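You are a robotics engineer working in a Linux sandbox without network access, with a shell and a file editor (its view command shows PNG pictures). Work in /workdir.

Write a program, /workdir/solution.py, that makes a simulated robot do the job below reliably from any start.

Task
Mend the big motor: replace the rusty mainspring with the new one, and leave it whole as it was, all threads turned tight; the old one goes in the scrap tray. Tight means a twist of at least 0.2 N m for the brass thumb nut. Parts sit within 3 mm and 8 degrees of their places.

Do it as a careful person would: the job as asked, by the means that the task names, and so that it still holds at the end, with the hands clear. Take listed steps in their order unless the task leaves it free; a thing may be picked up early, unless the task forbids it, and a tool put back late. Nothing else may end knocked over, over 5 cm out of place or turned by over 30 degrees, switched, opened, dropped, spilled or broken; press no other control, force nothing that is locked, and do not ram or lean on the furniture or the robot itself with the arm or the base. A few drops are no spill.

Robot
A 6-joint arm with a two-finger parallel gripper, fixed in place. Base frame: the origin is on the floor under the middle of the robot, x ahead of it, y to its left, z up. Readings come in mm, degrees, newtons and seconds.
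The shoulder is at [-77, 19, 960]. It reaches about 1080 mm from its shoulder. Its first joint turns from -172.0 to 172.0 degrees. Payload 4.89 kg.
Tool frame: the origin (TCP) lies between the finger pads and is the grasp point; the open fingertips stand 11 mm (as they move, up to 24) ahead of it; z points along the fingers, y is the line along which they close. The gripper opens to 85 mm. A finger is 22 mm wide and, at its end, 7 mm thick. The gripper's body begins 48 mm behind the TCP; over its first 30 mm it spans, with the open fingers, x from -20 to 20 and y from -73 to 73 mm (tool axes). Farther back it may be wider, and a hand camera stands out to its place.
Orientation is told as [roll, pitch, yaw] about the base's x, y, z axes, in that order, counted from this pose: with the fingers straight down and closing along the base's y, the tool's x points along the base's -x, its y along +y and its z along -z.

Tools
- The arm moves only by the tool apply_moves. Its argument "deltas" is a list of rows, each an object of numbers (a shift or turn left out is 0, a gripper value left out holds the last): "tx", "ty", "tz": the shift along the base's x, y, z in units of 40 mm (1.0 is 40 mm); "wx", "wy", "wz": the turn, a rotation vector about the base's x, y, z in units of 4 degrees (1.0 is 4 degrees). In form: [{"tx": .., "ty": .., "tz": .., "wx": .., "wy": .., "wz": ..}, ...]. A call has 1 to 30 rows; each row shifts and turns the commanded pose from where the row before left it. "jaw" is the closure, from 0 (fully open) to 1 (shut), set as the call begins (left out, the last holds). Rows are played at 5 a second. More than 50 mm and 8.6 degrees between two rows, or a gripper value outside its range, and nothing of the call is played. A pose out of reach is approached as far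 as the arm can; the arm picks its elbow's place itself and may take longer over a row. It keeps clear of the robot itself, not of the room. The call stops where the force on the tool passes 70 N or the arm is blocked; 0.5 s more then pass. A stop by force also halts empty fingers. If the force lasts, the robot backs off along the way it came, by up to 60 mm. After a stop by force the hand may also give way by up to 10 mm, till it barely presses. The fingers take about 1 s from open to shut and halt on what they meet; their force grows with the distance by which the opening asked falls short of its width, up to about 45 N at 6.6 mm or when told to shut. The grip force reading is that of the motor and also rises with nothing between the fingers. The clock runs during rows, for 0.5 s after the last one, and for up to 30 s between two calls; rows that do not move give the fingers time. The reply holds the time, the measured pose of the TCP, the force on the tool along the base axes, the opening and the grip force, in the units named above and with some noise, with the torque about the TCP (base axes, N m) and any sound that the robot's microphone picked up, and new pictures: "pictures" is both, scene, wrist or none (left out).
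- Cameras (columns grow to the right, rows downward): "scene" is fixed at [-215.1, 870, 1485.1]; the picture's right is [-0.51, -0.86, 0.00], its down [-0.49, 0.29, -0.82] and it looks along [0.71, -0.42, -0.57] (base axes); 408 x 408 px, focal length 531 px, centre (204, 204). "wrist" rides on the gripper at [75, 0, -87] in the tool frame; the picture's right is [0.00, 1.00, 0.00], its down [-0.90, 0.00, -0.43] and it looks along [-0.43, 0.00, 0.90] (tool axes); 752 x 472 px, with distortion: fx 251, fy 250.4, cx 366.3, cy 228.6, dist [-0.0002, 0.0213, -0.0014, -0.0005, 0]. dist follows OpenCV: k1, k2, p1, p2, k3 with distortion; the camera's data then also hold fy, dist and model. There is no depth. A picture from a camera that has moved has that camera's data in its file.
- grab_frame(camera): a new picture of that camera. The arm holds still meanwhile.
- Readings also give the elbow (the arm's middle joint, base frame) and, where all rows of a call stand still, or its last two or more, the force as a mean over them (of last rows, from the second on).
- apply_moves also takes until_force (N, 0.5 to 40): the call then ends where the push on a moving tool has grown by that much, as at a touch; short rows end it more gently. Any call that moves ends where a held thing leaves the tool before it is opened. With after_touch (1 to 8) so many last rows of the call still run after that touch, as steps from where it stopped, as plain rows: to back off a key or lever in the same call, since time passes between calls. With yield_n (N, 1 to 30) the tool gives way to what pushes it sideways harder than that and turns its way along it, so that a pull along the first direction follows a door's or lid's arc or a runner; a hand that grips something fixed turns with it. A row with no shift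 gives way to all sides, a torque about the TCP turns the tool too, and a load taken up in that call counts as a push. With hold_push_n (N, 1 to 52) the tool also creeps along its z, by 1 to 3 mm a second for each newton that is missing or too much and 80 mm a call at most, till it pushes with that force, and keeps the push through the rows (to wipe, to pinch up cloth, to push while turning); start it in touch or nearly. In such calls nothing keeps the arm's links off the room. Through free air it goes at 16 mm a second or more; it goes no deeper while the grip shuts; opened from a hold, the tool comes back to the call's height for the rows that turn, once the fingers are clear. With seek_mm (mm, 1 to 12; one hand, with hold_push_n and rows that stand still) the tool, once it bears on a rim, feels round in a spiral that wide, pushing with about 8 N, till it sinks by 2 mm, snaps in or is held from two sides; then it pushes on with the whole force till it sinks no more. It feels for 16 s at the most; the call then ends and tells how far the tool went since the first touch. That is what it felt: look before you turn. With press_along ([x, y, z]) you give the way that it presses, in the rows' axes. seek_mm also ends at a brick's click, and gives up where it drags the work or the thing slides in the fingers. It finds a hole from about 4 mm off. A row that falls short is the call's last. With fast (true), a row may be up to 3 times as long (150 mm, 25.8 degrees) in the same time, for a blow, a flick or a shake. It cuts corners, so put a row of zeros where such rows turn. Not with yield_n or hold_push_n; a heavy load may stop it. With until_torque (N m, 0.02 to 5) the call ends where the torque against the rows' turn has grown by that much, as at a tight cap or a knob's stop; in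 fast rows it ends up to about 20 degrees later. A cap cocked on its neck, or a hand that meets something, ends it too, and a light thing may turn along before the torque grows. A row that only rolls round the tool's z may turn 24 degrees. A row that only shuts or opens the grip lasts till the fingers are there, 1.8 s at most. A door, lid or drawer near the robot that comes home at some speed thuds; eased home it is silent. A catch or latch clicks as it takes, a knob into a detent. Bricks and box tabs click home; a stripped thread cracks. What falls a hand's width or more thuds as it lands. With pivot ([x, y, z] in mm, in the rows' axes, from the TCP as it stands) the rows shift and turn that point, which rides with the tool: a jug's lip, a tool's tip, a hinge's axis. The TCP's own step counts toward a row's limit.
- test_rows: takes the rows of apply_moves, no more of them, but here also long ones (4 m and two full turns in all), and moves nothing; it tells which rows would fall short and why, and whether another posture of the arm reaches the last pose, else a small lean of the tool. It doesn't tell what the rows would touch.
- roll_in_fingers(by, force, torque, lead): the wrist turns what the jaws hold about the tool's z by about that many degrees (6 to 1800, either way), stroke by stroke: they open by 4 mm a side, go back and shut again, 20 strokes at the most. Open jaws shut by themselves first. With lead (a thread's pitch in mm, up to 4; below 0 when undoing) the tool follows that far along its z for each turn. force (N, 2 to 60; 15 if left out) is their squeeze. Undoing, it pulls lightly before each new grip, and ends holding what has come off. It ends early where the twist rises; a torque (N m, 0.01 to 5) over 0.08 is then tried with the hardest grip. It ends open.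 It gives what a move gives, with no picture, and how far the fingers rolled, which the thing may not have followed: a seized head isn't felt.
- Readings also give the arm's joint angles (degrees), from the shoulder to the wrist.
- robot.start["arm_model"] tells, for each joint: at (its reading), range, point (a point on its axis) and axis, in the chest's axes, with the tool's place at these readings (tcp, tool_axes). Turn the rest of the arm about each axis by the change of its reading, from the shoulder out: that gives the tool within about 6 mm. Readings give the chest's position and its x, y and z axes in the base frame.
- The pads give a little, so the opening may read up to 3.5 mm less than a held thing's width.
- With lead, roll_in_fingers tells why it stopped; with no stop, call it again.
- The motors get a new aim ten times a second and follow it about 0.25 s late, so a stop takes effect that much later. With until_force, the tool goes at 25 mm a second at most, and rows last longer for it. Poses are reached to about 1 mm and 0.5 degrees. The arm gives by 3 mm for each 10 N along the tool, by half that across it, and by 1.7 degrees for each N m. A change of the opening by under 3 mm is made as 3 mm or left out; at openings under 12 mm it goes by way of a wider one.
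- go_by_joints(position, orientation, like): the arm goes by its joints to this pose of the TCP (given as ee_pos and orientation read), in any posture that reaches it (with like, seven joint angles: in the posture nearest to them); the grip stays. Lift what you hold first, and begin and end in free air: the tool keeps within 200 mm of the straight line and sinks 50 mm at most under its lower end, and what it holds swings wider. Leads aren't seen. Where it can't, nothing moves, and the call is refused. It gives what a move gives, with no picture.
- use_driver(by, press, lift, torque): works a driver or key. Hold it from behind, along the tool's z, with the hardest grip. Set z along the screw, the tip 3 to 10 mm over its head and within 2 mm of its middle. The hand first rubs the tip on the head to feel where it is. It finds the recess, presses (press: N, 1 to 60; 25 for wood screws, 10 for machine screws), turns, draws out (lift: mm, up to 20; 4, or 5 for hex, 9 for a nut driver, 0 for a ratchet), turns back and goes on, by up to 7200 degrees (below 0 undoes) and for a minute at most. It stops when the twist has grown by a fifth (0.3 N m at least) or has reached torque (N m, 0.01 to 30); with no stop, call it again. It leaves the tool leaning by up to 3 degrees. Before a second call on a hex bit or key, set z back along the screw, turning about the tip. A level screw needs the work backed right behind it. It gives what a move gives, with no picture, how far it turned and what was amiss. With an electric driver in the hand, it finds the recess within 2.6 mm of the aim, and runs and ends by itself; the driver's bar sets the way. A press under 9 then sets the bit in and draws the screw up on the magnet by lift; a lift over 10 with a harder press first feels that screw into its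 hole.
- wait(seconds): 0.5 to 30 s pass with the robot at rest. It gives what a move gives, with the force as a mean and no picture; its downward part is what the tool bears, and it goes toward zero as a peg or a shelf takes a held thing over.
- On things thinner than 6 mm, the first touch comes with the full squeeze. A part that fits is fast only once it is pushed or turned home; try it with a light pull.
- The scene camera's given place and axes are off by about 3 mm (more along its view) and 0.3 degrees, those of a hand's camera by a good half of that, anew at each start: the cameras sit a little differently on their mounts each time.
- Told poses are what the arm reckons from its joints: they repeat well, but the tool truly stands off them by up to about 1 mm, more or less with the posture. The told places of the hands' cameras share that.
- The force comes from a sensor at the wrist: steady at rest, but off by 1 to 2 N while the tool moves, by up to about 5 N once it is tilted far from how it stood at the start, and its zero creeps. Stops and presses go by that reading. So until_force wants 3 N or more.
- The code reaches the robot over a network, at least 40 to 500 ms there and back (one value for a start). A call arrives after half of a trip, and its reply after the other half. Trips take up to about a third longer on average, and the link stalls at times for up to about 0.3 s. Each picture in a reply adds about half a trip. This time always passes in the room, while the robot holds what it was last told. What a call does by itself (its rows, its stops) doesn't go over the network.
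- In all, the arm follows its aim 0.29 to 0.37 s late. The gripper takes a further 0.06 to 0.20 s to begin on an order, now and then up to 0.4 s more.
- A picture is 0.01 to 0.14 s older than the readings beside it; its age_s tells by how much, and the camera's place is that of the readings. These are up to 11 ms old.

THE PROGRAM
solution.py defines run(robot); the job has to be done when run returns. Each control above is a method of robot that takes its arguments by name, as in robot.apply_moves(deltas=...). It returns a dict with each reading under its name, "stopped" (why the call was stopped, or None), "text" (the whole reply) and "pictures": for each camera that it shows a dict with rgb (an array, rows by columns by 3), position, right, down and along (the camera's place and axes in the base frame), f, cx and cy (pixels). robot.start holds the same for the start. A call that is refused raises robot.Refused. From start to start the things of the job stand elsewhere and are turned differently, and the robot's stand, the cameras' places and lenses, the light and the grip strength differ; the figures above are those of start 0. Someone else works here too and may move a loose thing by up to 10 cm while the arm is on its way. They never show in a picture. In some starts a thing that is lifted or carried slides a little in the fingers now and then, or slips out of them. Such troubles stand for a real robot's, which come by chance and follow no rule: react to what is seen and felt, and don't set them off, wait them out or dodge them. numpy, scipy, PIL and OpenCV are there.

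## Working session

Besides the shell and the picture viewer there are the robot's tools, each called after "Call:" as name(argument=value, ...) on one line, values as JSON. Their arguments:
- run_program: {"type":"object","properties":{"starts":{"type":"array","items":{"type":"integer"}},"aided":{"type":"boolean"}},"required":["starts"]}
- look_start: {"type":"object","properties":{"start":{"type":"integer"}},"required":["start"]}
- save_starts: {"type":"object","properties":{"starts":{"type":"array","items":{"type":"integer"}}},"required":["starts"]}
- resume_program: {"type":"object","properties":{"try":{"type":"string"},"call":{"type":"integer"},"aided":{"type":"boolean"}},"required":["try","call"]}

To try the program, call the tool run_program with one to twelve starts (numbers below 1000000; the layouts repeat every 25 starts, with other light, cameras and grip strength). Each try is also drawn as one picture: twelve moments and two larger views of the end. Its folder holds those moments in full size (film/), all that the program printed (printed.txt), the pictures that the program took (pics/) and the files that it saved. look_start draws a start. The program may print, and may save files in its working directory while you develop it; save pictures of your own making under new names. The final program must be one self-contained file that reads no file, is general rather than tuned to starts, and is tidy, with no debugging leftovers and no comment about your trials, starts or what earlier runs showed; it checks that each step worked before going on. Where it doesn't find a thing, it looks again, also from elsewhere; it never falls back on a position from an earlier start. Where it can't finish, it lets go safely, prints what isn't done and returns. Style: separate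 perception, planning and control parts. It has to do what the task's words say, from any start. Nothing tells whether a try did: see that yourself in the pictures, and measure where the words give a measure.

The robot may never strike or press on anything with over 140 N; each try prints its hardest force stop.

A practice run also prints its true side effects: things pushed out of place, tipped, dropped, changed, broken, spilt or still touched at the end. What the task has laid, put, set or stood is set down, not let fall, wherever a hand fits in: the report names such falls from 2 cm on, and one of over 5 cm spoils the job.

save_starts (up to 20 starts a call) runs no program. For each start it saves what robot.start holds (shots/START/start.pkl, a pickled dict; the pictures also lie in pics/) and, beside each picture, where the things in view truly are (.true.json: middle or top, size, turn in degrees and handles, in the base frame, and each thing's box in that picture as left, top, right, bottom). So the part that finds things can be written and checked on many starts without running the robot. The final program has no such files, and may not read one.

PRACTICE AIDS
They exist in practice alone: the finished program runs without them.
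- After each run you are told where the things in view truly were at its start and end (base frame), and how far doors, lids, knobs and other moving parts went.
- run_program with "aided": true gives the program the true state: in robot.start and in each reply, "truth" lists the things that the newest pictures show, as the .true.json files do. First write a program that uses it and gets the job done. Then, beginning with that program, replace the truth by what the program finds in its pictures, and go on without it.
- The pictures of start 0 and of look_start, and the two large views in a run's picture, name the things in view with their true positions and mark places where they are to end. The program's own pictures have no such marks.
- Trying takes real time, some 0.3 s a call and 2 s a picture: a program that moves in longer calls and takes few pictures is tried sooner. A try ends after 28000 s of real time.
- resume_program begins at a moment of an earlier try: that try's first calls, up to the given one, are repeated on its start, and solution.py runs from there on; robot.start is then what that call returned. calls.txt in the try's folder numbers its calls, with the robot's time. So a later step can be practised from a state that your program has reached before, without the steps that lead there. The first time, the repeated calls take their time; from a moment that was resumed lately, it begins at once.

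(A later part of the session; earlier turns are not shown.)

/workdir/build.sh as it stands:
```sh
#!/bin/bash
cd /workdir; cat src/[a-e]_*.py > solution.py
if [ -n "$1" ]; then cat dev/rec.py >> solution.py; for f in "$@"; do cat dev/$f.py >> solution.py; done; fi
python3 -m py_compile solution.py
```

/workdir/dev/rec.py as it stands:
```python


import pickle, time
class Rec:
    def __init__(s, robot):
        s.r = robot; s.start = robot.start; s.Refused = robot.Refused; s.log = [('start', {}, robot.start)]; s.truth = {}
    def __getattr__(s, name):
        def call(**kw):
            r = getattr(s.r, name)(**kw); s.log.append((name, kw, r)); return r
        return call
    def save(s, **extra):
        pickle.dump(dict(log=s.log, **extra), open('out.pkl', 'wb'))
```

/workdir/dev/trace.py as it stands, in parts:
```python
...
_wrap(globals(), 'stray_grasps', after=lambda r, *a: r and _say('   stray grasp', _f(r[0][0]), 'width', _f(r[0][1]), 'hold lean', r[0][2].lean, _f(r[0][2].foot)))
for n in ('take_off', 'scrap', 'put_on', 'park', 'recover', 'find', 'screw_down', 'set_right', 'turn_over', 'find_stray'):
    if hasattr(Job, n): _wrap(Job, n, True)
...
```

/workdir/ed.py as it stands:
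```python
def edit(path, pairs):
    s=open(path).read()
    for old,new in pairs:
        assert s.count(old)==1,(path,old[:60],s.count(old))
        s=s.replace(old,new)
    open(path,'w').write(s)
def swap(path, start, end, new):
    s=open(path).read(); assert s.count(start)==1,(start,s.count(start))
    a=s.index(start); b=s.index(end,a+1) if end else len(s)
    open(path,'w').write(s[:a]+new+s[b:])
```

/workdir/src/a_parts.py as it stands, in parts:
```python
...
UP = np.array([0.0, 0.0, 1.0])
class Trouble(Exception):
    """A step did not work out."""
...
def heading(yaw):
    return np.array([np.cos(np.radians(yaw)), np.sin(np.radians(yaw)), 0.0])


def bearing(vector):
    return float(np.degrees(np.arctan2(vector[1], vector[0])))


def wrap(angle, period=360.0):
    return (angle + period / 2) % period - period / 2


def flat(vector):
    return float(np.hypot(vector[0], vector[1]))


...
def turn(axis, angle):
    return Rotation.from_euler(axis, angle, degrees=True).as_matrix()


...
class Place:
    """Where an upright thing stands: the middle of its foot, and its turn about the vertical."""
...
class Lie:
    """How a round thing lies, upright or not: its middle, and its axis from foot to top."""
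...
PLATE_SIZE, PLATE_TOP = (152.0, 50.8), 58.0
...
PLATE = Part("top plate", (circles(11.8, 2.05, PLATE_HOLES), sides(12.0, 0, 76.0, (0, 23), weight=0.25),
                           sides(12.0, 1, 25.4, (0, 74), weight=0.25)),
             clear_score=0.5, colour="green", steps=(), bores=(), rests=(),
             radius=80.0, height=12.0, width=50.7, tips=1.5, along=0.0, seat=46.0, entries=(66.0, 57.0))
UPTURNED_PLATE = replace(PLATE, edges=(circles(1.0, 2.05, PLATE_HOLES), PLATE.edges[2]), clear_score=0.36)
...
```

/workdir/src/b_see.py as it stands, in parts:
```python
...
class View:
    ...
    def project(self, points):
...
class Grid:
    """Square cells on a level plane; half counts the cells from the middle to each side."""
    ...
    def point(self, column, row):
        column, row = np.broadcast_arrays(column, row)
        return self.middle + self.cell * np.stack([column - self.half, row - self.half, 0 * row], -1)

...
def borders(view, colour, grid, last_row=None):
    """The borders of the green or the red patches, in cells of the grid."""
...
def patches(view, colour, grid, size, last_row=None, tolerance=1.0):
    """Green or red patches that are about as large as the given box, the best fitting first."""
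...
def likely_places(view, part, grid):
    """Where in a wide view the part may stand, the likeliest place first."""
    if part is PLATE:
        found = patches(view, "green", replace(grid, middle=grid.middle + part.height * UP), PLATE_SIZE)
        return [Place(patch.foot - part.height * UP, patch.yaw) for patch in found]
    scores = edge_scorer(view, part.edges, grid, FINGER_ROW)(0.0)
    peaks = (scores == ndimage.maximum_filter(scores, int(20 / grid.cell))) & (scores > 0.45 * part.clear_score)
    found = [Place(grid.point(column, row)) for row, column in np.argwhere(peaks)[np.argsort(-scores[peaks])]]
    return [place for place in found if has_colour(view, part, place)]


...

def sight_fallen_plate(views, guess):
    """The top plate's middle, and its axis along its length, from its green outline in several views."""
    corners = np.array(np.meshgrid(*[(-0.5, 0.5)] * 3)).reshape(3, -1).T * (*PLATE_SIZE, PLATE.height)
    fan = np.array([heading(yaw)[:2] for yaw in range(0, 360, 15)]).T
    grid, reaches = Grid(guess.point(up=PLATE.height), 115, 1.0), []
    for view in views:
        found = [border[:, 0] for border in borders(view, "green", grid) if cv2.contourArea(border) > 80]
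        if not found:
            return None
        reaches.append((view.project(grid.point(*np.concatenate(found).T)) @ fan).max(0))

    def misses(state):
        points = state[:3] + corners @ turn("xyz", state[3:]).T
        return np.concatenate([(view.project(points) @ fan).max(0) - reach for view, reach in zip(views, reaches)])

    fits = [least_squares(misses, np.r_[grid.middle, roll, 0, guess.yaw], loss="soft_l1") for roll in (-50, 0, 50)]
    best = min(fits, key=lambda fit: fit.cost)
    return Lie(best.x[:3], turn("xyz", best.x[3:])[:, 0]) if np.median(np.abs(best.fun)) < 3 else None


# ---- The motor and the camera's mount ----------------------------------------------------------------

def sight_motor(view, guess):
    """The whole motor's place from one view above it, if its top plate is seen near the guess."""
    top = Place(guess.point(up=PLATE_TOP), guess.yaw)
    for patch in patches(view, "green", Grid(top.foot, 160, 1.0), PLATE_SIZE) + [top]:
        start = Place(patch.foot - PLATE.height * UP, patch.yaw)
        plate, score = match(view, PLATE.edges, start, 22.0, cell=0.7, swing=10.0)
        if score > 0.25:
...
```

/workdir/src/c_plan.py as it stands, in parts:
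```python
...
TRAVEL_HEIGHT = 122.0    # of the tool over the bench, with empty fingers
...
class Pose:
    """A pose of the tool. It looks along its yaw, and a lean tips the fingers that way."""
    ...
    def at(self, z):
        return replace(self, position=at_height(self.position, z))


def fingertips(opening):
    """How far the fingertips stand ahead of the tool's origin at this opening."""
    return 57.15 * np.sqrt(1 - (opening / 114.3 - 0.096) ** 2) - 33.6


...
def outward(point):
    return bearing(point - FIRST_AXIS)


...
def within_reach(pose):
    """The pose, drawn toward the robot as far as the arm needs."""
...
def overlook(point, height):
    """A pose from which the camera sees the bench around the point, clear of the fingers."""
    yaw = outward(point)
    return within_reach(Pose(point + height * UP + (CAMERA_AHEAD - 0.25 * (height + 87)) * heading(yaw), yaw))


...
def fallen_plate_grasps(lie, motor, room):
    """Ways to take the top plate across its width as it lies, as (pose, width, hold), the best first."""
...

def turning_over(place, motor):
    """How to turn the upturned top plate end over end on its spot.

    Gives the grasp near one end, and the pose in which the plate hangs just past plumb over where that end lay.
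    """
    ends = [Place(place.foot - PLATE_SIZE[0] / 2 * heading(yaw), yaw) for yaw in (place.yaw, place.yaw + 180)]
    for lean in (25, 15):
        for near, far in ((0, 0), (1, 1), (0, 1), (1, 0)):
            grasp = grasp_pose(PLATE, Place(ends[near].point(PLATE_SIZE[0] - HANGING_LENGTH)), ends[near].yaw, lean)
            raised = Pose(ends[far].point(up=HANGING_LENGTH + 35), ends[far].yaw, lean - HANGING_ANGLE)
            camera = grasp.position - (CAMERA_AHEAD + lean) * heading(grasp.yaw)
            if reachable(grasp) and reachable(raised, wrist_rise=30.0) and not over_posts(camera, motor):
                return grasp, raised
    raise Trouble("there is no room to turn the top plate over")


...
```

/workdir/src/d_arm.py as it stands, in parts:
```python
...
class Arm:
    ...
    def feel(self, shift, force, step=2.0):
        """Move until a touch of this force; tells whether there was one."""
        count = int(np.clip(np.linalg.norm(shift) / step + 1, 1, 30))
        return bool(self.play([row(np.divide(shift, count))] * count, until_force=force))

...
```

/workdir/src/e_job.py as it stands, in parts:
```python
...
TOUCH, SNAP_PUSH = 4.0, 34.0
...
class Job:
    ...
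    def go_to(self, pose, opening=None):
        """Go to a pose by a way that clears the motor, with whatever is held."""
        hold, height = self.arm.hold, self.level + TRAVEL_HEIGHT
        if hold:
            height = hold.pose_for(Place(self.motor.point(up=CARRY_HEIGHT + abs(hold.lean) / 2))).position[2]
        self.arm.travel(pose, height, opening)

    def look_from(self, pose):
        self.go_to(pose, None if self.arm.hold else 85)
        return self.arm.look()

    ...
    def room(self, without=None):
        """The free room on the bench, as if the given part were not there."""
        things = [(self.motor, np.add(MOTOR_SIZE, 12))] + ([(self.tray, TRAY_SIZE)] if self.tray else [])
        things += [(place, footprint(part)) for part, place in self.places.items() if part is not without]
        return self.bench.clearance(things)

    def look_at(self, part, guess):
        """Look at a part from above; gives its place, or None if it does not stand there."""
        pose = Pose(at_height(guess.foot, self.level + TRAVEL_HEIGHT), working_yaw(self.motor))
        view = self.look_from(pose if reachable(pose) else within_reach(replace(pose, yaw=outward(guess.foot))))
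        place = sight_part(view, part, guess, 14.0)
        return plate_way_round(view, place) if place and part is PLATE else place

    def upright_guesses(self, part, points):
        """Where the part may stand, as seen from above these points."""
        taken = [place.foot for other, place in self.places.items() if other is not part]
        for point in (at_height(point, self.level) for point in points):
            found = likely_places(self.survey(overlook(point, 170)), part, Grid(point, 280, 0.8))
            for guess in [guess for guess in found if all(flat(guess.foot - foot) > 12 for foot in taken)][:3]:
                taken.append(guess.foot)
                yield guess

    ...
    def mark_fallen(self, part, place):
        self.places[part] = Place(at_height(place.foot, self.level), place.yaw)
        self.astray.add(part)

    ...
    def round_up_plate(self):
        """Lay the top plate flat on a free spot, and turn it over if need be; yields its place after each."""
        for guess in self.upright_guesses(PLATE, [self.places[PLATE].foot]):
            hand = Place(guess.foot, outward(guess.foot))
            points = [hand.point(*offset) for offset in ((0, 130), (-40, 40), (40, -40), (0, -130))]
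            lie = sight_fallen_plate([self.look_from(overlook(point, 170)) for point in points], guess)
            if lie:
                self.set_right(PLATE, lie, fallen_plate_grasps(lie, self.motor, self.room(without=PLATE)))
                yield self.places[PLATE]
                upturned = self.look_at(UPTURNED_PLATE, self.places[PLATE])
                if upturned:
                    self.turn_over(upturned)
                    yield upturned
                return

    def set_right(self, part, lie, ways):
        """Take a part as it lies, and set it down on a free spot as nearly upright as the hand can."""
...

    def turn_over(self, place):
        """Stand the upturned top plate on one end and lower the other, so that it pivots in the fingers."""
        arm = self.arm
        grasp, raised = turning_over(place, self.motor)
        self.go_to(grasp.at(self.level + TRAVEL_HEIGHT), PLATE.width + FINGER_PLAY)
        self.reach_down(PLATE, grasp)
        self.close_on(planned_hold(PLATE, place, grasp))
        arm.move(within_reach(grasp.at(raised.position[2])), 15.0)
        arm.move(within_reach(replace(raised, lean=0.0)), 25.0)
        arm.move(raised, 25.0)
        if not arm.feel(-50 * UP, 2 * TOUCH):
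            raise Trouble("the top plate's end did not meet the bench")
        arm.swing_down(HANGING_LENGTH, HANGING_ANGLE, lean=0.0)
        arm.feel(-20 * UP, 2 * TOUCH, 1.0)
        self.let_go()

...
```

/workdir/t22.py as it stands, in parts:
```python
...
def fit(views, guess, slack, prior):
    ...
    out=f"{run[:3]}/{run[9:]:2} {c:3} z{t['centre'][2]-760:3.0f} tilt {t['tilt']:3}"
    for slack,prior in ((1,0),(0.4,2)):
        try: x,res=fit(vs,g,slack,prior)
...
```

```bash
cd /workdir; cat > /tmp/e.py <<'EOF'
from ed import *
swap('src/b_see.py', "def sight_fallen_plate(", "# ---- The motor and the camera's mount", '''def sight_fallen_plate(views, guess):
    """How the top plate lies (its axis along its length) and how far it is rolled about that, from several views.

    A box is fitted to its green outlines. Glare and shade leave parts of those out, so a box that reaches
    beyond them counts as the lesser miss.
    """
    corners = np.array(np.meshgrid(*[(-0.5, 0.5)] * 3)).reshape(3, -1).T * (*PLATE_SIZE, PLATE.height)
    fan = np.array([heading(yaw)[:2] for yaw in range(0, 360, 15)]).T
    grid, reaches = Grid(guess.point(up=PLATE.height), 125, 1.0), []
    for view in views:
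        found = [border[:, 0] for border in borders(view, "green", grid) if cv2.contourArea(border) > 80]
        if not found:
            return None
        reaches.append((view.project(grid.point(*np.concatenate(found).T)) @ fan).max(0))

    def misses(state):
        points = state[:3] + corners @ turn("xyz", state[3:]).T
        beyond = np.concatenate([(view.project(points) @ fan).max(0) - reach for view, reach in zip(views, reaches)])
        return np.minimum(beyond, 0.4 * beyond)

    starts = [np.r_[guess.point(up=6 + abs(roll) / 3), roll, 0, guess.yaw] for roll in (-50, 0, 50, 90)]
    best = min((least_squares(misses, start, loss="cauchy") for start in starts), key=lambda fit: fit.cost)
    if np.median(np.abs(best.fun)) > 2:
        return None
    return Lie(best.x[:3], turn("xyz", best.x[3:])[:, 0]), abs(wrap(best.x[3], 180))


''')
edit('src/b_see.py', [
("""        found = patches(view, "green", replace(grid, middle=grid.middle + part.height * UP), PLATE_SIZE)
""", """        found = patches(view, "green", replace(grid, middle=grid.middle + part.height * UP), PLATE_SIZE, tolerance=1.6)
"""),
])
edit('src/c_plan.py', [
("""def turning_over(place, motor):
""", '''def toppling(lie, motor):
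    """For the top plate on its side: a pose behind its top edge, and the push that tips it away from the motor."""
    end = max((lie.middle + along * lie.axis for along in (-55, 55)), key=lambda point: flat(point - motor.foot))
    away = heading(bearing(lie.axis) + 90)
    away *= np.sign(away @ (lie.middle - motor.foot))
    return within_reach(Pose(end - 36 * away + (10 + fingertips(0)) * UP, outward(end))), 75 * away


def turning_over(place, motor):
'''),
])
edit('src/e_job.py', [
("""        taken = [place.foot for other, place in self.places.items() if other is not part]
""", """        taken = [place.foot for other, place in self.places.items() if part not in (other, PLATE)]
"""),
("""            lie = sight_fallen_plate([self.look_from(overlook(point, 170)) for point in points], guess)
            if lie:
                self.set_right(PLATE, lie, fallen_plate_grasps(lie, self.motor, self.room(without=PLATE)))
                yield self.places[PLATE]
                upturned = self.look_at(UPTURNED_PLATE, self.places[PLATE])
                if upturned:
                    self.turn_over(upturned)
                    yield upturned
                return
""", """            sighting = sight_fallen_plate([self.look_from(overlook(point, 170)) for point in points], guess)
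            if sighting is None:
                continue
            lie, roll = sighting
            if roll > 40:
                self.topple(lie)
                raise Trouble("the top plate had to be tipped off its side")
            self.set_right(PLATE, lie, fallen_plate_grasps(lie, self.motor, self.room(without=PLATE)))
            yield self.places[PLATE]
            upturned = self.look_at(UPTURNED_PLATE, self.places[PLATE])
            if upturned:
                self.turn_over(upturned)
                yield upturned
            return
"""),
("""    def turn_over(self, place):
""", '''    def topple(self, lie):
        """Tip the top plate off its side with the shut fingers."""
        arm = self.arm
        start, push = toppling(lie, self.motor)
        self.go_to(start.at(self.level + TRAVEL_HEIGHT), opening=0)
        arm.feel(start.position - arm.position, TOUCH, 5.0)
        arm.feel(push, TOUCH, 4.0)
        self.mark_fallen(PLATE, Place(lie.middle + push / 2))

    def turn_over(self, place):
'''),
])
EOF
python3 - < /tmp/e.py; sed -i "s/'turn_over', /'turn_over', 'topple', /" dev/trace.py; ./build.sh trace plate; awk 'length>120' src/*.py
sed -e 's/for slack,prior in ((1,0),(0.4,2))/for slack,prior in ((0.4,0),(0.4,2))/' t22.py | python3 - | awk '$5>30 || $6>30 || /z  6/' | head -40
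```

```text
024/1  163 z 15 tilt  22 | al   0.4 ac   0.4 z  -1.2 roll  25 p   1 r 0.3 | al   0.3 ac   0.4 z  -1.1 roll  25 p   0 r 0.3
024/1  212 z 38 tilt  25 | al   1.0 ac  -0.8 z  -2.5 roll   1 p  26 r 0.5 | al   1.0 ac  -0.8 z  -2.4 roll   1 p  26 r 0.6
024/13 166 z 13 tilt  17 | al  -1.2 ac   0.2 z   0.3 roll  19 p  -0 r 0.4 | al  -1.3 ac   0.5 z   0.4 roll  18 p  -0 r 0.5
024/13 219 z 15 tilt  17 | al  -1.5 ac  -1.5 z   0.2 roll  19 p  -2 r 0.5 | al  -1.2 ac  -1.6 z   0.4 roll  17 p  -1 r 0.5
024/13 267 z 38 tilt  58 | al  -1.0 ac  -0.4 z  -0.1 roll  57 p  12 r 0.5 | al  -1.0 ac  -0.4 z  -0.0 roll  57 p  12 r 0.5
024/13 289 z 25 tilt 176 | al  -0.9 ac  -1.6 z  -6.3 roll   1 p  -0 r 0.5 | al  -0.9 ac  -1.6 z  -6.3 roll   1 p  -1 r 0.5
024/13 359 z 25 tilt 175 | al  -0.0 ac  -0.9 z  -0.1 roll  25 p   5 r 0.7 | al  -0.0 ac  -0.8 z  -0.1 roll  25 p   5 r 0.7
024/13 426 z 17 tilt   4 | al  -1.2 ac  -1.8 z  -0.9 roll   0 p   3 r 0.5 | al  -1.1 ac  -1.8 z  -0.9 roll   0 p   3 r 0.5
024/15 154 z 15 tilt  23 | al  -0.4 ac  -0.7 z  -2.9 roll  25 p   2 r 0.9 | al  -0.6 ac  -0.8 z  -2.9 roll  25 p   2 r 1.0
024/15 211 z 13 tilt  17 | al  -0.7 ac  -7.9 z  -5.9 roll  33 p   4 r 0.8 | al  -0.8 ac  -7.8 z  -5.8 roll  33 p   4 r 0.9
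024/20 181 z 18 tilt  10 | al   1.4 ac  -1.3 z  -1.6 roll  12 p   9 r 0.5 | al   1.3 ac  -1.3 z  -1.6 roll  11 p   8 r 0.6
024/44 158 z 13 tilt  17 | al  -0.3 ac  -1.3 z  -1.3 roll  21 p  -0 r 0.6 | al  -0.3 ac  -2.0 z  -0.9 roll  15 p   0 r 0.5
024/44 213 z 13 tilt  17 | al  -0.8 ac  -1.9 z  -1.5 roll  18 p  -0 r 0.6 | al  -0.7 ac  -2.0 z  -1.3 roll  18 p   0 r 0.6
024/44 239 z 13 tilt  17 | al  -0.5 ac  -1.8 z  -1.5 roll  18 p  -1 r 0.6 | al   0.1 ac  -1.9 z  -1.3 roll  17 p  -0 r 0.6
024/44 289 z 13 tilt  17 | al  -0.4 ac  -1.7 z  -2.5 roll  21 p  -1 r 0.6 | al  -0.0 ac  -1.7 z  -2.4 roll  21 p   0 r 0.6
024/44 362 z 13 tilt  17 | al   0.6 ac  -1.4 z  -1.4 roll  18 p   1 r 0.5 | al   0.4 ac  -1.5 z  -1.3 roll  17 p   1 r 0.6
024/44 436 z  6 tilt 180 | al   2.2 ac  -1.2 z  -8.4 roll   3 p   2 r 0.6 | al   2.2 ac  -1.2 z  -8.3 roll   3 p   2 r 0.7
024/5  161 z 22 tilt   5 | al   1.1 ac  -1.4 z  -0.4 roll   5 p   0 r 0.7 | al   1.2 ac  -1.4 z  -0.4 roll   5 p   0 r 0.7
024/5  214 z 15 tilt  22 | al  -1.3 ac   0.1 z  -0.1 roll  27 p   0 r 0.6 | al  -1.4 ac  -0.3 z   0.2 roll  25 p   0 r 0.5
024/5  240 z 13 tilt  17 | al  -1.9 ac  -0.8 z  -0.3 roll  18 p   0 r 0.4 | al  -2.0 ac  -0.9 z  -0.1 roll  17 p   0 r 0.4
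024/5  306 z 22 tilt   5 | al  -0.3 ac  -0.7 z  -1.1 roll   6 p   1 r 0.4 | al  -0.3 ac  -0.7 z  -1.1 roll   6 p   1 r 0.4
024/5  356 z 13 tilt  17 | al  -1.0 ac  -0.7 z  -0.8 roll  17 p   1 r 0.6 | al  -1.5 ac  -1.1 z  -0.4 roll  15 p   0 r 0.5
024/5  404 z 13 tilt 163 | al  -1.3 ac  -0.7 z  -3.1 roll  22 p   1 r 0.5 | al  -1.4 ac  -0.7 z  -3.0 roll  22 p   0 r 0.5
024/5  455 z  6 tilt 180 | al   1.2 ac  -1.6 z  -8.9 roll   1 p   3 r 0.6 | al   1.1 ac  -1.6 z  -8.9 roll   1 p   2 r 0.6
025/1  158 z  6 tilt 180 | al   2.2 ac  -4.5 z  -5.5 roll  13 p   3 r 0.5 | al   2.1 ac  -4.5 z  -5.3 roll  13 p   3 r 0.5
025/15 157 z 30 tilt   8 | al   2.1 ac  -1.6 z  -4.2 roll   5 p  11 r 0.8 | al   2.1 ac  -1.6 z  -4.2 roll   5 p  11 r 0.8
025/20 157 z 12 tilt  14 | al   0.7 ac  -1.0 z  -1.6 roll  14 p   3 r 0.7 | al   0.5 ac  -1.4 z  -1.4 roll  13 p   2 r 0.7
025/20 267 z 46 tilt  57 | al   0.1 ac   2.4 z  -2.2 roll  62 p  19 r 0.7 | al   0.1 ac   2.3 z  -2.1 roll  62 p  19 r 0.8
025/20 292 z 13 tilt 164 | al  -0.5 ac  -1.1 z  -4.6 roll  26 p  -2 r 0.7 | al  -0.2 ac  -1.1 z  -4.5 roll  26 p  -2 r 0.7
025/44 178 z 13 tilt  17 | al  -0.6 ac  -1.2 z  -2.3 roll  19 p  -1 r 0.6 | al  -0.4 ac  -1.5 z  -1.9 roll  17 p  -0 r 0.7
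025/44 225 z 13 tilt  17 | al  -0.1 ac  -0.9 z  -1.9 roll  19 p   0 r 0.6 | al  -0.2 ac  -1.1 z  -1.6 roll  17 p   0 r 0.6
025/44 251 z 13 tilt  17 | al  -0.2 ac  -1.2 z  -1.5 roll  17 p   0 r 0.6 | al  -0.3 ac  -1.3 z  -1.3 roll  17 p   0 r 0.6
025/44 353 z 12 tilt  14 | al  -0.7 ac  -2.1 z  -1.7 roll  16 p   0 r 0.6 | al  -0.6 ac  -2.2 z  -1.5 roll  16 p  -0 r 0.6
025/5  159 z 22 tilt   5 | al   0.1 ac  -1.3 z  -0.1 roll   5 p   1 r 0.7 | al   0.2 ac  -1.3 z  -0.2 roll   5 p   1 r 0.7
025/5  235 z 13 tilt  17 | al  -1.1 ac  -1.2 z  -1.1 roll  17 p   0 r 0.6 | al  -1.4 ac  -1.4 z  -0.8 roll  16 p   0 r 0.6
025/8  157 z 50 tilt  47 | al   0.2 ac   1.4 z  -0.7 roll  47 p   8 r 0.4 | al   0.2 ac   1.4 z  -0.7 roll  47 p   8 r 0.4
025/8  182 z 23 tilt 178 | al   0.4 ac  -1.5 z  -4.2 roll  13 p  -3 r 0.6 | al   0.3 ac  -1.5 z  -4.2 roll  13 p  -3 r 0.6
025/8  257 z 38 tilt  56 | al  -0.5 ac  -0.3 z  -2.0 roll  55 p  12 r 0.3 | al  -0.5 ac  -0.3 z  -2.0 roll  55 p  12 r 0.4
025/8  281 z 23 tilt 161 | al   0.1 ac  -1.6 z  -5.0 roll  19 p  11 r 0.5 | al   0.1 ac  -1.6 z  -4.9 roll  19 p  11 r 0.5
025/8  371 z 22 tilt   5 | al   2.2 ac  -0.9 z   0.1 roll   1 p   1 r 0.6 | al   2.2 ac  -0.9 z   0.1 roll   1 p   2 r 0.6
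```

Call:
run_program(starts=[44,15,20,11,8,1], aided=true)

```text
start 44: the program ran to its end; ended at 1499 s after 417 calls; force stops 0; side effects: none; picture: runs/027_start44/film.png
truly, at the start (base frame, mm): new mainspring middle [610.0, 413.0, 769.0], turned -110.0 degrees; brass train wheel middle [550.0, 575.0, 795.0], turned -45.0 degrees; green top plate middle [541.0, 584.0, 812.0], turned -45.0 degrees; brass thumb nut middle [496.0, 628.0, 824.0], turned -45.0 degrees; brass thumb nut middle [586.0, 539.0, 824.0], turned -45.0 degrees; black winding knob middle [524.0, 601.0, 832.0], turned -45.0 degrees; rusty mainspring middle [524.0, 601.0, 785.0], turned -45.0 degrees; scrap tray top [749.0, 368.0, 764.0], turned -45.0 degrees; big clockwork motor middle [541.0, 584.0, 798.0], turned -45.0 degrees
truly, at the end (base frame, mm): new mainspring middle [610.0, 413.0, 769.0], turned -110.0 degrees; ratchet wheel middle [524.0, 601.0, 804.0], turned -47.0 degrees; brass train wheel middle [549.0, 574.0, 795.0], turned -45.0 degrees; green top plate middle [463.0, 776.0, 766.0], turned 135.0 degrees; brass thumb nut middle [409.0, 658.0, 766.0], turned -96.0 degrees; brass thumb nut middle [647.0, 478.0, 766.0], turned 52.0 degrees; black winding knob middle [604.0, 676.0, 769.0], turned -45.0 degrees; rusty mainspring middle [524.0, 601.0, 785.0], turned -45.0 degrees; scrap tray top [749.0, 368.0, 764.0], turned -45.0 degrees; big clockwork motor middle [541.0, 583.0, 798.0], turned -45.0 degrees; tachometer spindle middle [720.0, 724.0, 770.0], turned to -0.0 degrees (shut 0.0, open 360.0); hand tachometer middle [763.0, 657.0, 772.0], turned 123.0 degrees; broken mainspring middle [784.0, 533.0, 764.0], turned -45.0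 degrees; scrap tray middle [749.0, 368.0, 772.0], turned -45.0 degrees; cork work board middle [569.0, 874.0, 764.0], turned -44.0 degrees; black lead plug middle [788.0, 803.0, 767.0], turned -45.0 degrees
truly, parts that move: tachometer pointer turns from 0 (shut) to 270 (open) degrees: 0 at the start, 0 to 0 on the way, 0 at the end; tachometer spindle turns from 0 (shut) to 360 (open) degrees: -0 at the start, -0 to -0 on the way, -0 at the end; zero button slides from 0 (shut) to 3 (open) mm: -0 at the start, -0 to -0 on the way, -0 at the end; smooth black clockwork motor winding square turns from 0 (shut) to -360 (open) degrees: 0 at the start, 0 to 0 on the way, 0 at the end; kitchen scale tare button slides from 0 (shut) to 2 (open) mm: -0 at the start, -0 to -0 on the way, -0 at the end; smooth black motor brake lever turns from 0 (shut) to -22 (open) degrees: 0 at the start, 0 to 0 on the way, 0 at the end; smooth black motor reversing lever turns from 0 (shut) to -20 (open) degrees: 0 at the start, 0 to 0 on the way, 0 at the end; electric motor reversing lever turns from 0 (shut) to 28 (open) degrees: 0 at the start, 0 to 0 on the way, 0 at the end
the first thumb nut slipped out of the fingers; trying again
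the top plate slipped out of the fingers; trying again
The motor is mended.

start 15: the program ran to its end; ended at 1325 s after 394 calls; force stops 0; side effects: none; picture: runs/027_start15/film.png
truly, at the start (base frame, mm): new mainspring middle [580.0, 525.0, 769.0], turned 56.0 degrees; brass train wheel middle [620.0, 645.0, 795.0], turned -45.0 degrees; green top plate middle [612.0, 654.0, 812.0], turned -45.0 degrees; brass thumb nut middle [567.0, 699.0, 824.0], turned -45.0 degrees; brass thumb nut middle [657.0, 609.0, 824.0], turned -45.0 degrees; black winding knob middle [595.0, 671.0, 832.0], turned -45.0 degrees; rusty mainspring middle [595.0, 671.0, 785.0], turned -45.0 degrees; scrap tray top [820.0, 438.0, 764.0], turned -45.0 degrees; big clockwork motor middle [612.0, 654.0, 798.0], turned -45.0 degrees
truly, at the end (base frame, mm): new mainspring middle [580.0, 525.0, 769.0], turned 56.0 degrees; ratchet wheel middle [595.0, 671.0, 804.0], turned -44.0 degrees; brass train wheel middle [621.0, 645.0, 795.0], turned -34.0 degrees; green top plate middle [579.0, 780.0, 773.0], turned 141.0 degrees; brass thumb nut middle [459.0, 713.0, 766.0], turned 33.0 degrees; brass thumb nut middle [689.0, 534.0, 766.0], turned 53.0 degrees; black winding knob middle [503.0, 762.0, 769.0], turned -45.0 degrees; rusty mainspring middle [595.0, 671.0, 785.0], turned -44.0 degrees; scrap tray top [820.0, 438.0, 764.0], turned -45.0 degrees; big clockwork motor middle [612.0, 654.0, 798.0], turned -45.0 degrees; zero button middle [845.0, 711.0, 783.0], slid to -0.0 (shut 0.0, open 3.0); tachometer spindle middle [791.0, 794.0, 770.0], turned to -0.0 degrees (shut 0.0, open 360.0); hand tachometer middle [834.0, 728.0, 772.0], turned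 123.0 degrees; broken mainspring middle [855.0, 603.0, 764.0], turned -45.0 degrees; scrap tray middle [820.0, 438.0, 772.0], turned -45.0 degrees; cork work board middle [640.0, 944.0, 764.0], turned -44.0 degrees
truly, parts that move: zero button slides from 0 (shut) to 3 (open) mm: -0 at the start, -0 to -0 on the way, -0 at the end; tachometer pointer turns from 0 (shut) to 270 (open) degrees: 0 at the start, 0 to 0 on the way, 0 at the end; tachometer spindle turns from 0 (shut) to 360 (open) degrees: -0 at the start, -0 to -0 on the way, -0 at the end; kitchen scale tare button slides from 0 (shut) to 2 (open) mm: -0 at the start, -0 to -0 on the way, -0 at the end; smooth black clockwork motor winding square turns from 0 (shut) to -360 (open) degrees: 0 at the start, 0 to 0 on the way, 0 at the end; electric motor reversing lever turns from 0 (shut) to 28 (open) degrees: 0 at the start, 0 to 0 on the way, 0 at the end; smooth black clockwork motor drive shaft turns from 0 (shut) to 360 (open) degrees: 0 at the start, 0 to 0 on the way, 0 at the end; smooth black motor brake lever turns from 0 (shut) to -22 (open) degrees: 0 at the start, 0 to 0 on the way, 0 at the end
the top plate is out of reach; trying again
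the top plate is out of reach; trying again
the top plate is out of reach; trying again
the top plate is out of reach; trying again
the top plate is out of reach; trying again
the top plate is out of reach; trying again
the top plate is out of reach; trying again
Stopped: the top plate is out of reach. Not done: find.

start 20: the program ran to its end; ended at 1732 s after 519 calls; force stops 0; side effects: none; picture: runs/027_start20/film.png
truly, at the start (base frame, mm): new mainspring middle [726.0, 517.0, 769.0], turned 179.0 degrees; brass train wheel middle [585.0, 610.0, 795.0], turned -45.0 degrees; green top plate middle [576.0, 619.0, 812.0], turned -45.0 degrees; brass thumb nut middle [531.0, 664.0, 824.0], turned -45.0 degrees; brass thumb nut middle [621.0, 574.0, 824.0], turned -45.0 degrees; black winding knob middle [559.0, 636.0, 832.0], turned -45.0 degrees; rusty mainspring middle [559.0, 636.0, 785.0], turned -45.0 degrees; scrap tray top [785.0, 403.0, 764.0], turned -45.0 degrees
truly, at the end (base frame, mm): new mainspring middle [726.0, 517.0, 769.0], turned 179.0 degrees; ratchet wheel middle [559.0, 635.0, 804.0], turned -44.0 degrees; brass train wheel middle [585.0, 610.0, 795.0], turned -41.0 degrees; green top plate middle [318.0, 823.0, 766.0], turned 135.0 degrees; brass thumb nut middle [417.0, 633.0, 766.0], turned 85.0 degrees; brass thumb nut middle [639.0, 479.0, 766.0], turned 35.0 degrees; black winding knob middle [468.0, 721.0, 769.0], turned -48.0 degrees; rusty mainspring middle [559.0, 635.0, 785.0], turned -43.0 degrees; scrap tray top [785.0, 403.0, 764.0], turned -45.0 degrees; big clockwork motor middle [576.0, 619.0, 798.0], turned -45.0 degrees; tachometer spindle middle [756.0, 759.0, 770.0],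 turned to -0.0 degrees (shut 0.0, open 360.0); hand tachometer middle [799.0, 692.0, 772.0], turned 123.0 degrees; broken mainspring middle [820.0, 568.0, 764.0], turned -45.0 degrees; scrap tray middle [785.0, 403.0, 772.0], turned -45.0 degrees; cork work board middle [605.0, 909.0, 764.0], turned -44.0 degrees; black lead plug middle [824.0, 838.0, 767.0], turned -45.0 degrees
truly, parts that move: zero button slides from 0 (shut) to 3 (open) mm: -0 at the start, -0 to -0 on the way, -0 at the end; tachometer spindle turns from 0 (shut) to 360 (open) degrees: -0 at the start, -0 to -0 on the way, -0 at the end; tachometer pointer turns from 0 (shut) to 270 (open) degrees: 0 at the start, 0 to 0 on the way, 0 at the end; kitchen scale tare button slides from 0 (shut) to 2 (open) mm: -0 at the start, -0 to -0 on the way, -0 at the end; smooth black clockwork motor winding square turns from 0 (shut) to -360 (open) degrees: 0 at the start, 0 to 0 on the way, 0 at the end; smooth black clockwork motor drive shaft turns from 0 (shut) to 360 (open) degrees: 0 at the start, 0 to 0 on the way, 0 at the end; electric motor reversing lever turns from 0 (shut) to 28 (open) degrees: 0 at the start, 0 to 0 on the way, 0 at the end; inner terminal nut turns from 0 (shut) to 360 (open) degrees: -0 at the start, -0 to -0 on the way, -0 at the end
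the top plate slipped out of the fingers; trying again
the top plate had to be tipped off its side; trying again
the fingers did not close on the top plate; trying again
the top plate had to be tipped off its side; trying again
the top plate slipped out of the fingers; trying again
the top plate had to be tipped off its side; trying again
the fingers did not close on the top plate; trying again
the top plate had to be tipped off its side; trying again
The motor is mended.

start 11: the program ran to its end; ended at 1421 s after 452 calls; force stops 0; side effects: none; picture: runs/027_start11/film.png
truly, at the start (base frame, mm): new mainspring middle [493.0, 786.0, 769.0], turned -163.0 degrees; brass train wheel middle [620.0, 645.0, 795.0], turned -45.0 degrees; green top plate middle [612.0, 654.0, 812.0], turned -45.0 degrees; brass thumb nut middle [567.0, 699.0, 824.0], turned -45.0 degrees; brass thumb nut middle [657.0, 609.0, 824.0], turned -45.0 degrees; black winding knob middle [595.0, 671.0, 832.0], turned -45.0 degrees; rusty mainspring middle [595.0, 671.0, 785.0], turned -45.0 degrees; scrap tray top [820.0, 438.0, 764.0], turned -45.0 degrees
truly, at the end (base frame, mm): new mainspring middle [493.0, 786.0, 769.0], turned -163.0 degrees; ratchet wheel middle [595.0, 671.0, 804.0], turned -45.0 degrees; brass train wheel middle [620.0, 645.0, 795.0], turned -42.0 degrees; green top plate middle [702.0, 636.0, 773.0], turned 130.0 degrees; brass thumb nut middle [489.0, 633.0, 766.0], turned 77.0 degrees; brass thumb nut middle [689.0, 534.0, 766.0], turned 53.0 degrees; black winding knob middle [469.0, 709.0, 769.0], turned -46.0 degrees; rusty mainspring middle [595.0, 671.0, 785.0], turned -46.0 degrees; scrap tray top [820.0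, 438.0, 764.0], turned -45.0 degrees; big clockwork motor middle [612.0, 654.0, 798.0], turned -45.0 degrees; zero button middle [845.0, 711.0, 783.0], slid to -0.0 (shut 0.0, open 3.0); tachometer spindle middle [791.0, 794.0, 770.0], turned to -0.0 degrees (shut 0.0, open 360.0); hand tachometer middle [834.0, 728.0, 772.0], turned 123.0 degrees; broken mainspring middle [855.0, 603.0, 764.0], turned -45.0 degrees; scrap tray middle [820.0, 438.0, 772.0], turned -45.0 degrees; cork work board middle [640.0, 944.0, 764.0], turned -44.0 degrees
truly, parts that move: tachometer spindle turns from 0 (shut) to 360 (open) degrees: -0 at the start, -0 to -0 on the way, -0 at the end; tachometer pointer turns from 0 (shut) to 270 (open) degrees: 0 at the start, 0 to 0 on the way, 0 at the end; zero button slides from 0 (shut) to 3 (open) mm: -0 at the start, -0 to -0 on the way, -0 at the end; kitchen scale tare button slides from 0 (shut) to 2 (open) mm: -0 at the start, -0 to -0 on the way, -0 at the end; smooth black clockwork motor winding square turns from 0 (shut) to -360 (open) degrees: 0 at the start, 0 to 0 on the way, 0 at the end; electric motor reversing lever turns from 0 (shut) to 28 (open) degrees: 0 at the start, 0 to 0 on the way, 0 at the end; outer terminal nut turns from 0 (shut) to 360 (open) degrees: -0 at the start, -0 to -0 on the way, -0 at the end; inner terminal nut turns from 0 (shut) to 360 (open) degrees: -0 at the start, -0 to -0 on the way, -0 at the end
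the top plate had to be tipped off its side; trying again
the top plate is out of reach; trying again
the top plate is out of reach; trying again
the fingers met something on the way to the top plate; trying again
the top plate is out of reach; trying again
the fingers met something on the way to the top plate; trying again
the top plate is out of reach; trying again
the top plate is out of reach; trying again
Stopped: the fingers met something on the way to the top plate. Not done: find; toss; find.

start 8: the program ran to its end; ended at 1385 s after 453 calls; force stops 0; side effects: none; picture: runs/027_start8/film.png
truly, at the start (base frame, mm): new mainspring middle [830.0, 528.0, 769.0], turned 133.0 degrees; green top plate middle [647.0, 619.0, 812.0], turned -45.0 degrees; brass thumb nut middle [602.0, 664.0, 824.0], turned -45.0 degrees; brass thumb nut middle [692.0, 574.0, 824.0], turned -45.0 degrees; black winding knob middle [630.0, 636.0, 832.0], turned -45.0 degrees; rusty mainspring middle [630.0, 636.0, 785.0], turned -45.0 degrees; scrap tray top [745.0, 432.0, 764.0], turned -48.0 degrees
truly, at the end (base frame, mm): new mainspring middle [830.0, 528.0, 769.0], turned 133.0 degrees; ratchet wheel middle [630.0, 635.0, 804.0], turned -49.0 degrees; brass train wheel middle [656.0, 610.0, 795.0], turned -44.0 degrees; green top plate middle [602.0, 758.0, 766.0], turned -26.0 degrees; brass thumb nut middle [503.0, 677.0, 766.0], turned 75.0 degrees; brass thumb nut middle [598.0, 527.0, 766.0], turned 54.0 degrees; black winding knob middle [542.0, 727.0, 769.0], turned -39.0 degrees; rusty mainspring middle [630.0, 635.0, 785.0], turned -49.0 degrees; scrap tray top [745.0, 432.0, 764.0], turned -48.0 degrees; big clockwork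 motor middle [647.0, 619.0, 798.0], turned -45.0 degrees; scrap tray middle [745.0, 432.0, 772.0], turned -48.0 degrees; zero button middle [881.0, 676.0, 783.0], slid to -0.0 (shut 0.0, open 3.0); tachometer spindle middle [827.0, 759.0, 770.0], turned to -0.0 degrees (shut 0.0, open 360.0); hand tachometer middle [870.0, 692.0, 772.0], turned 123.0 degrees; broken mainspring middle [891.0, 568.0, 764.0], turned -45.0 degrees; cork work board middle [675.0, 909.0, 764.0], turned -44.0 degrees
truly, parts that move: tachometer spindle turns from 0 (shut) to 360 (open) degrees: -0 at the start, -0 to -0 on the way, -0 at the end; kitchen scale tare button slides from 0 (shut) to 2 (open) mm: -0 at the start, -0 to -0 on the way, -0 at the end; tachometer pointer turns from 0 (shut) to 270 (open) degrees: 0 at the start, 0 to 0 on the way, 0 at the end; zero button slides from 0 (shut) to 3 (open) mm: -0 at the start, -0 to -0 on the way, -0 at the end; smooth black clockwork motor winding square turns from 0 (shut) to -360 (open) degrees: 0 at the start, 0 to 0 on the way, 0 at the end; smooth black clockwork motor drive shaft turns from 0 (shut) to 360 (open) degrees: 0 at the start, 0 to 0 on the way, 0 at the end; electric motor reversing lever turns from 0 (shut) to 28 (open) degrees: 0 at the start, 0 to 0 on the way, 0 at the end; smooth black motor brake lever turns from 0 (shut) to -22 (open) degrees: 0 at the start, 0 to 0 on the way, 0 at the end
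the top plate had to be tipped off its side; trying again
the top plate had to be tipped off its side; trying again
the top plate had to be tipped off its side; trying again
the fingers did not close on the top plate; trying again
the fingers met something on the way to the top plate; trying again
the fingers met something on the way to the top plate; trying again
the fingers met something on the way to the top plate; trying again
the top plate slipped out of the fingers; trying again
the top plate is out of reach; trying again
the top plate is out of reach; trying again
Stopped: the top plate is out of reach. Not done: find; toss; find.

start 1: the program ran to its end; ended at 978 s after 282 calls; force stops 0; side effects: none; picture: runs/027_start1/film.png
truly, at the start (base frame, mm): new mainspring middle [662.0, 601.0, 769.0], turned -107.0 degrees; brass train wheel middle [550.0, 716.0, 795.0], turned -45.0 degrees; green top plate middle [541.0, 725.0, 812.0], turned -45.0 degrees; brass thumb nut middle [496.0, 770.0, 824.0], turned -45.0 degrees; brass thumb nut middle [586.0, 680.0, 824.0], turned -45.0 degrees; black winding knob middle [524.0, 742.0, 832.0], turned -45.0 degrees; rusty mainspring middle [524.0, 742.0, 785.0], turned -45.0 degrees; scrap tray top [750.0, 509.0, 764.0], turned -45.0 degrees
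truly, at the end (base frame, mm): new mainspring middle [662.0, 601.0, 769.0], turned -107.0 degrees; ratchet wheel middle [524.0, 742.0, 804.0], turned -45.0 degrees; brass train wheel middle [550.0, 716.0, 795.0], turned -45.0 degrees; green top plate middle [649.0, 683.0, 773.0], turned -40.0 degrees; brass thumb nut middle [364.0, 831.0, 766.0], turned -84.0 degrees; brass thumb nut middle [584.0, 583.0, 766.0], turned -105.0 degrees; black winding knob middle [400.0, 781.0, 769.0], turned -45.0 degrees; rusty mainspring middle [524.0, 742.0, 785.0], turned -45.0 degrees; scrap tray top [750.0, 509.0, 764.0], turned -45.0 degrees; big clockwork motor middle [541.0, 725.0, 798.0], turned -45.0 degrees; zero button middle [775.0, 782.0, 783.0], slid to -0.0 (shut 0.0, open 3.0); tachometer spindle middle [721.0, 865.0, 770.0], turned to -0.0 degrees (shut 0.0, open 360.0); hand tachometer middle [764.0, 798.0, 772.0], turned 123.0 degrees; broken mainspring middle [785.0, 674.0, 764.0], turned -45.0 degrees; scrap tray middle [750.0, 509.0, 772.0], turned -45.0 degrees; cork work board middle [569.0, 1015.0, 764.0], turned -44.0 degrees
truly, parts that move: zero button slides from 0 (shut) to 3 (open) mm: -0 at the start, -0 to -0 on the way, -0 at the end; tachometer spindle turns from 0 (shut) to 360 (open) degrees: -0 at the start, -0 to -0 on the way, -0 at the end; tachometer pointer turns from 0 (shut) to 270 (open) degrees: 0 at the start, 0 to 0 on the way, 0 at the end; kitchen scale tare button slides from 0 (shut) to 2 (open) mm: -0 at the start, -0 to -0 on the way, -0 at the end; smooth black clockwork motor winding square turns from 0 (shut) to -360 (open) degrees: 0 at the start, 0 to 0 on the way, 0 at the end; smooth black clockwork motor drive shaft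 turns from 0 (shut) to 360 (open) degrees: 0 at the start, 0 to 0 on the way, 0 at the end
the fingers met something on the way to the top plate; trying again
the fingers met something on the way to the top plate; trying again
the fingers met something on the way to the top plate; trying again
the fingers met something on the way to the top plate; trying again
the fingers met something on the way to the top plate; trying again
the fingers met something on the way to the top plate; trying again
the fingers met something on the way to the top plate; trying again
Stopped: the fingers met something on the way to the top plate. Not done: find; toss; find; toss; find; toss; find; toss; find.
```

```bash
cd /workdir; cat dev/chaos.py; cp -r src src_027; ./build.sh trace chaos; cat sum.sh
```

```text
# practice only: let parts fall in mid-carry, to exercise the recovery
CHAOS_P, CHAOS_MAX, CHAOS_PLATE = 0.8, 2, False
_RNG = [None]; _DROPS = {}; _LAST = [None]
_move = Arm.move
def _chaos_move(self, goal, speed=35.0, opening=None):
    if _RNG[0] is None:
        _RNG[0] = np.random.default_rng(int(self.robot.start['pictures']['wrist']['rgb'].sum()) % 100000)
    rng, hold = _RNG[0], self.hold
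    job = _JOBS[-1]
    key = hold and (hold.part.name, _STEP[0])
    if hold and not hold.lean and key not in _DROPS and flat(goal.position - self.position) > 40 and (CHAOS_PLATE or hold.part is not PLATE):
        _DROPS[key] = True
        if rng.random() < CHAOS_P:
            f = rng.uniform(0.1, 0.9); start = self.pose
            lean = rng.choice([0, 0, 0, -15, -30, 15])
            mid = Pose(start.position + f * (goal.position - start.position) + (8 if lean else 0) * UP, start.yaw + f * wrap(goal.yaw - start.yaw), float(lean))
            if reachable(mid):
                _move(self, mid, speed)
                self.hold = None
                way = unit(goal.position - start.position) * 25
                self.play([row(way)] * 2 + [row()], jaw=float(np.clip(1 - (self.opening + 10) / 85, 0, 1)))
                _say('CHAOS drop', hold.part.name, 'f %.2f lean %d' % (f, lean), _f(self.position))
                dropped = Dropped(hold.part, hold.place_at(self.position, self.axes))
                self.release(hold.part.width + FINGER_PLAY)
                raise dropped
    return _move(self, goal, speed, opening)
Arm.move = _chaos_move
_STEP = [0]
_persist = Job.persist
def _chaos_persist(self, step, part):
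    _STEP[0] += 1
    return _persist(self, step, part)
Job.persist = _chaos_persist
#!/bin/bash
# one-line summaries of tries: ./sum.sh 017
for d in /workdir/runs/$1_start*; do echo "== $(basename $d): $(grep -c 'feel .*5.00 2.00) True' $d/trace.txt) touches; holds $(grep measure_hold $d/trace.txt | awk '{print $NF}' | awk 'NR%2==0' | tr '\n' ' '); tops $(awk '/> put_on/{on=1} on&&/feel_top/{printf "%s ", $NF}' $d/trace.txt); tw $(grep twists $d/trace.txt | sed 's/.*\[//; s/\]//' | awk -F', ' '{printf "%s/%s ", $(NF-2), $(NF-1)}')"; grep "PRINT\|! \(stopped\|out\|heard: [^sp]\)" $d/trace.txt | grep -v "is mended" | cut -c1-150; done
```

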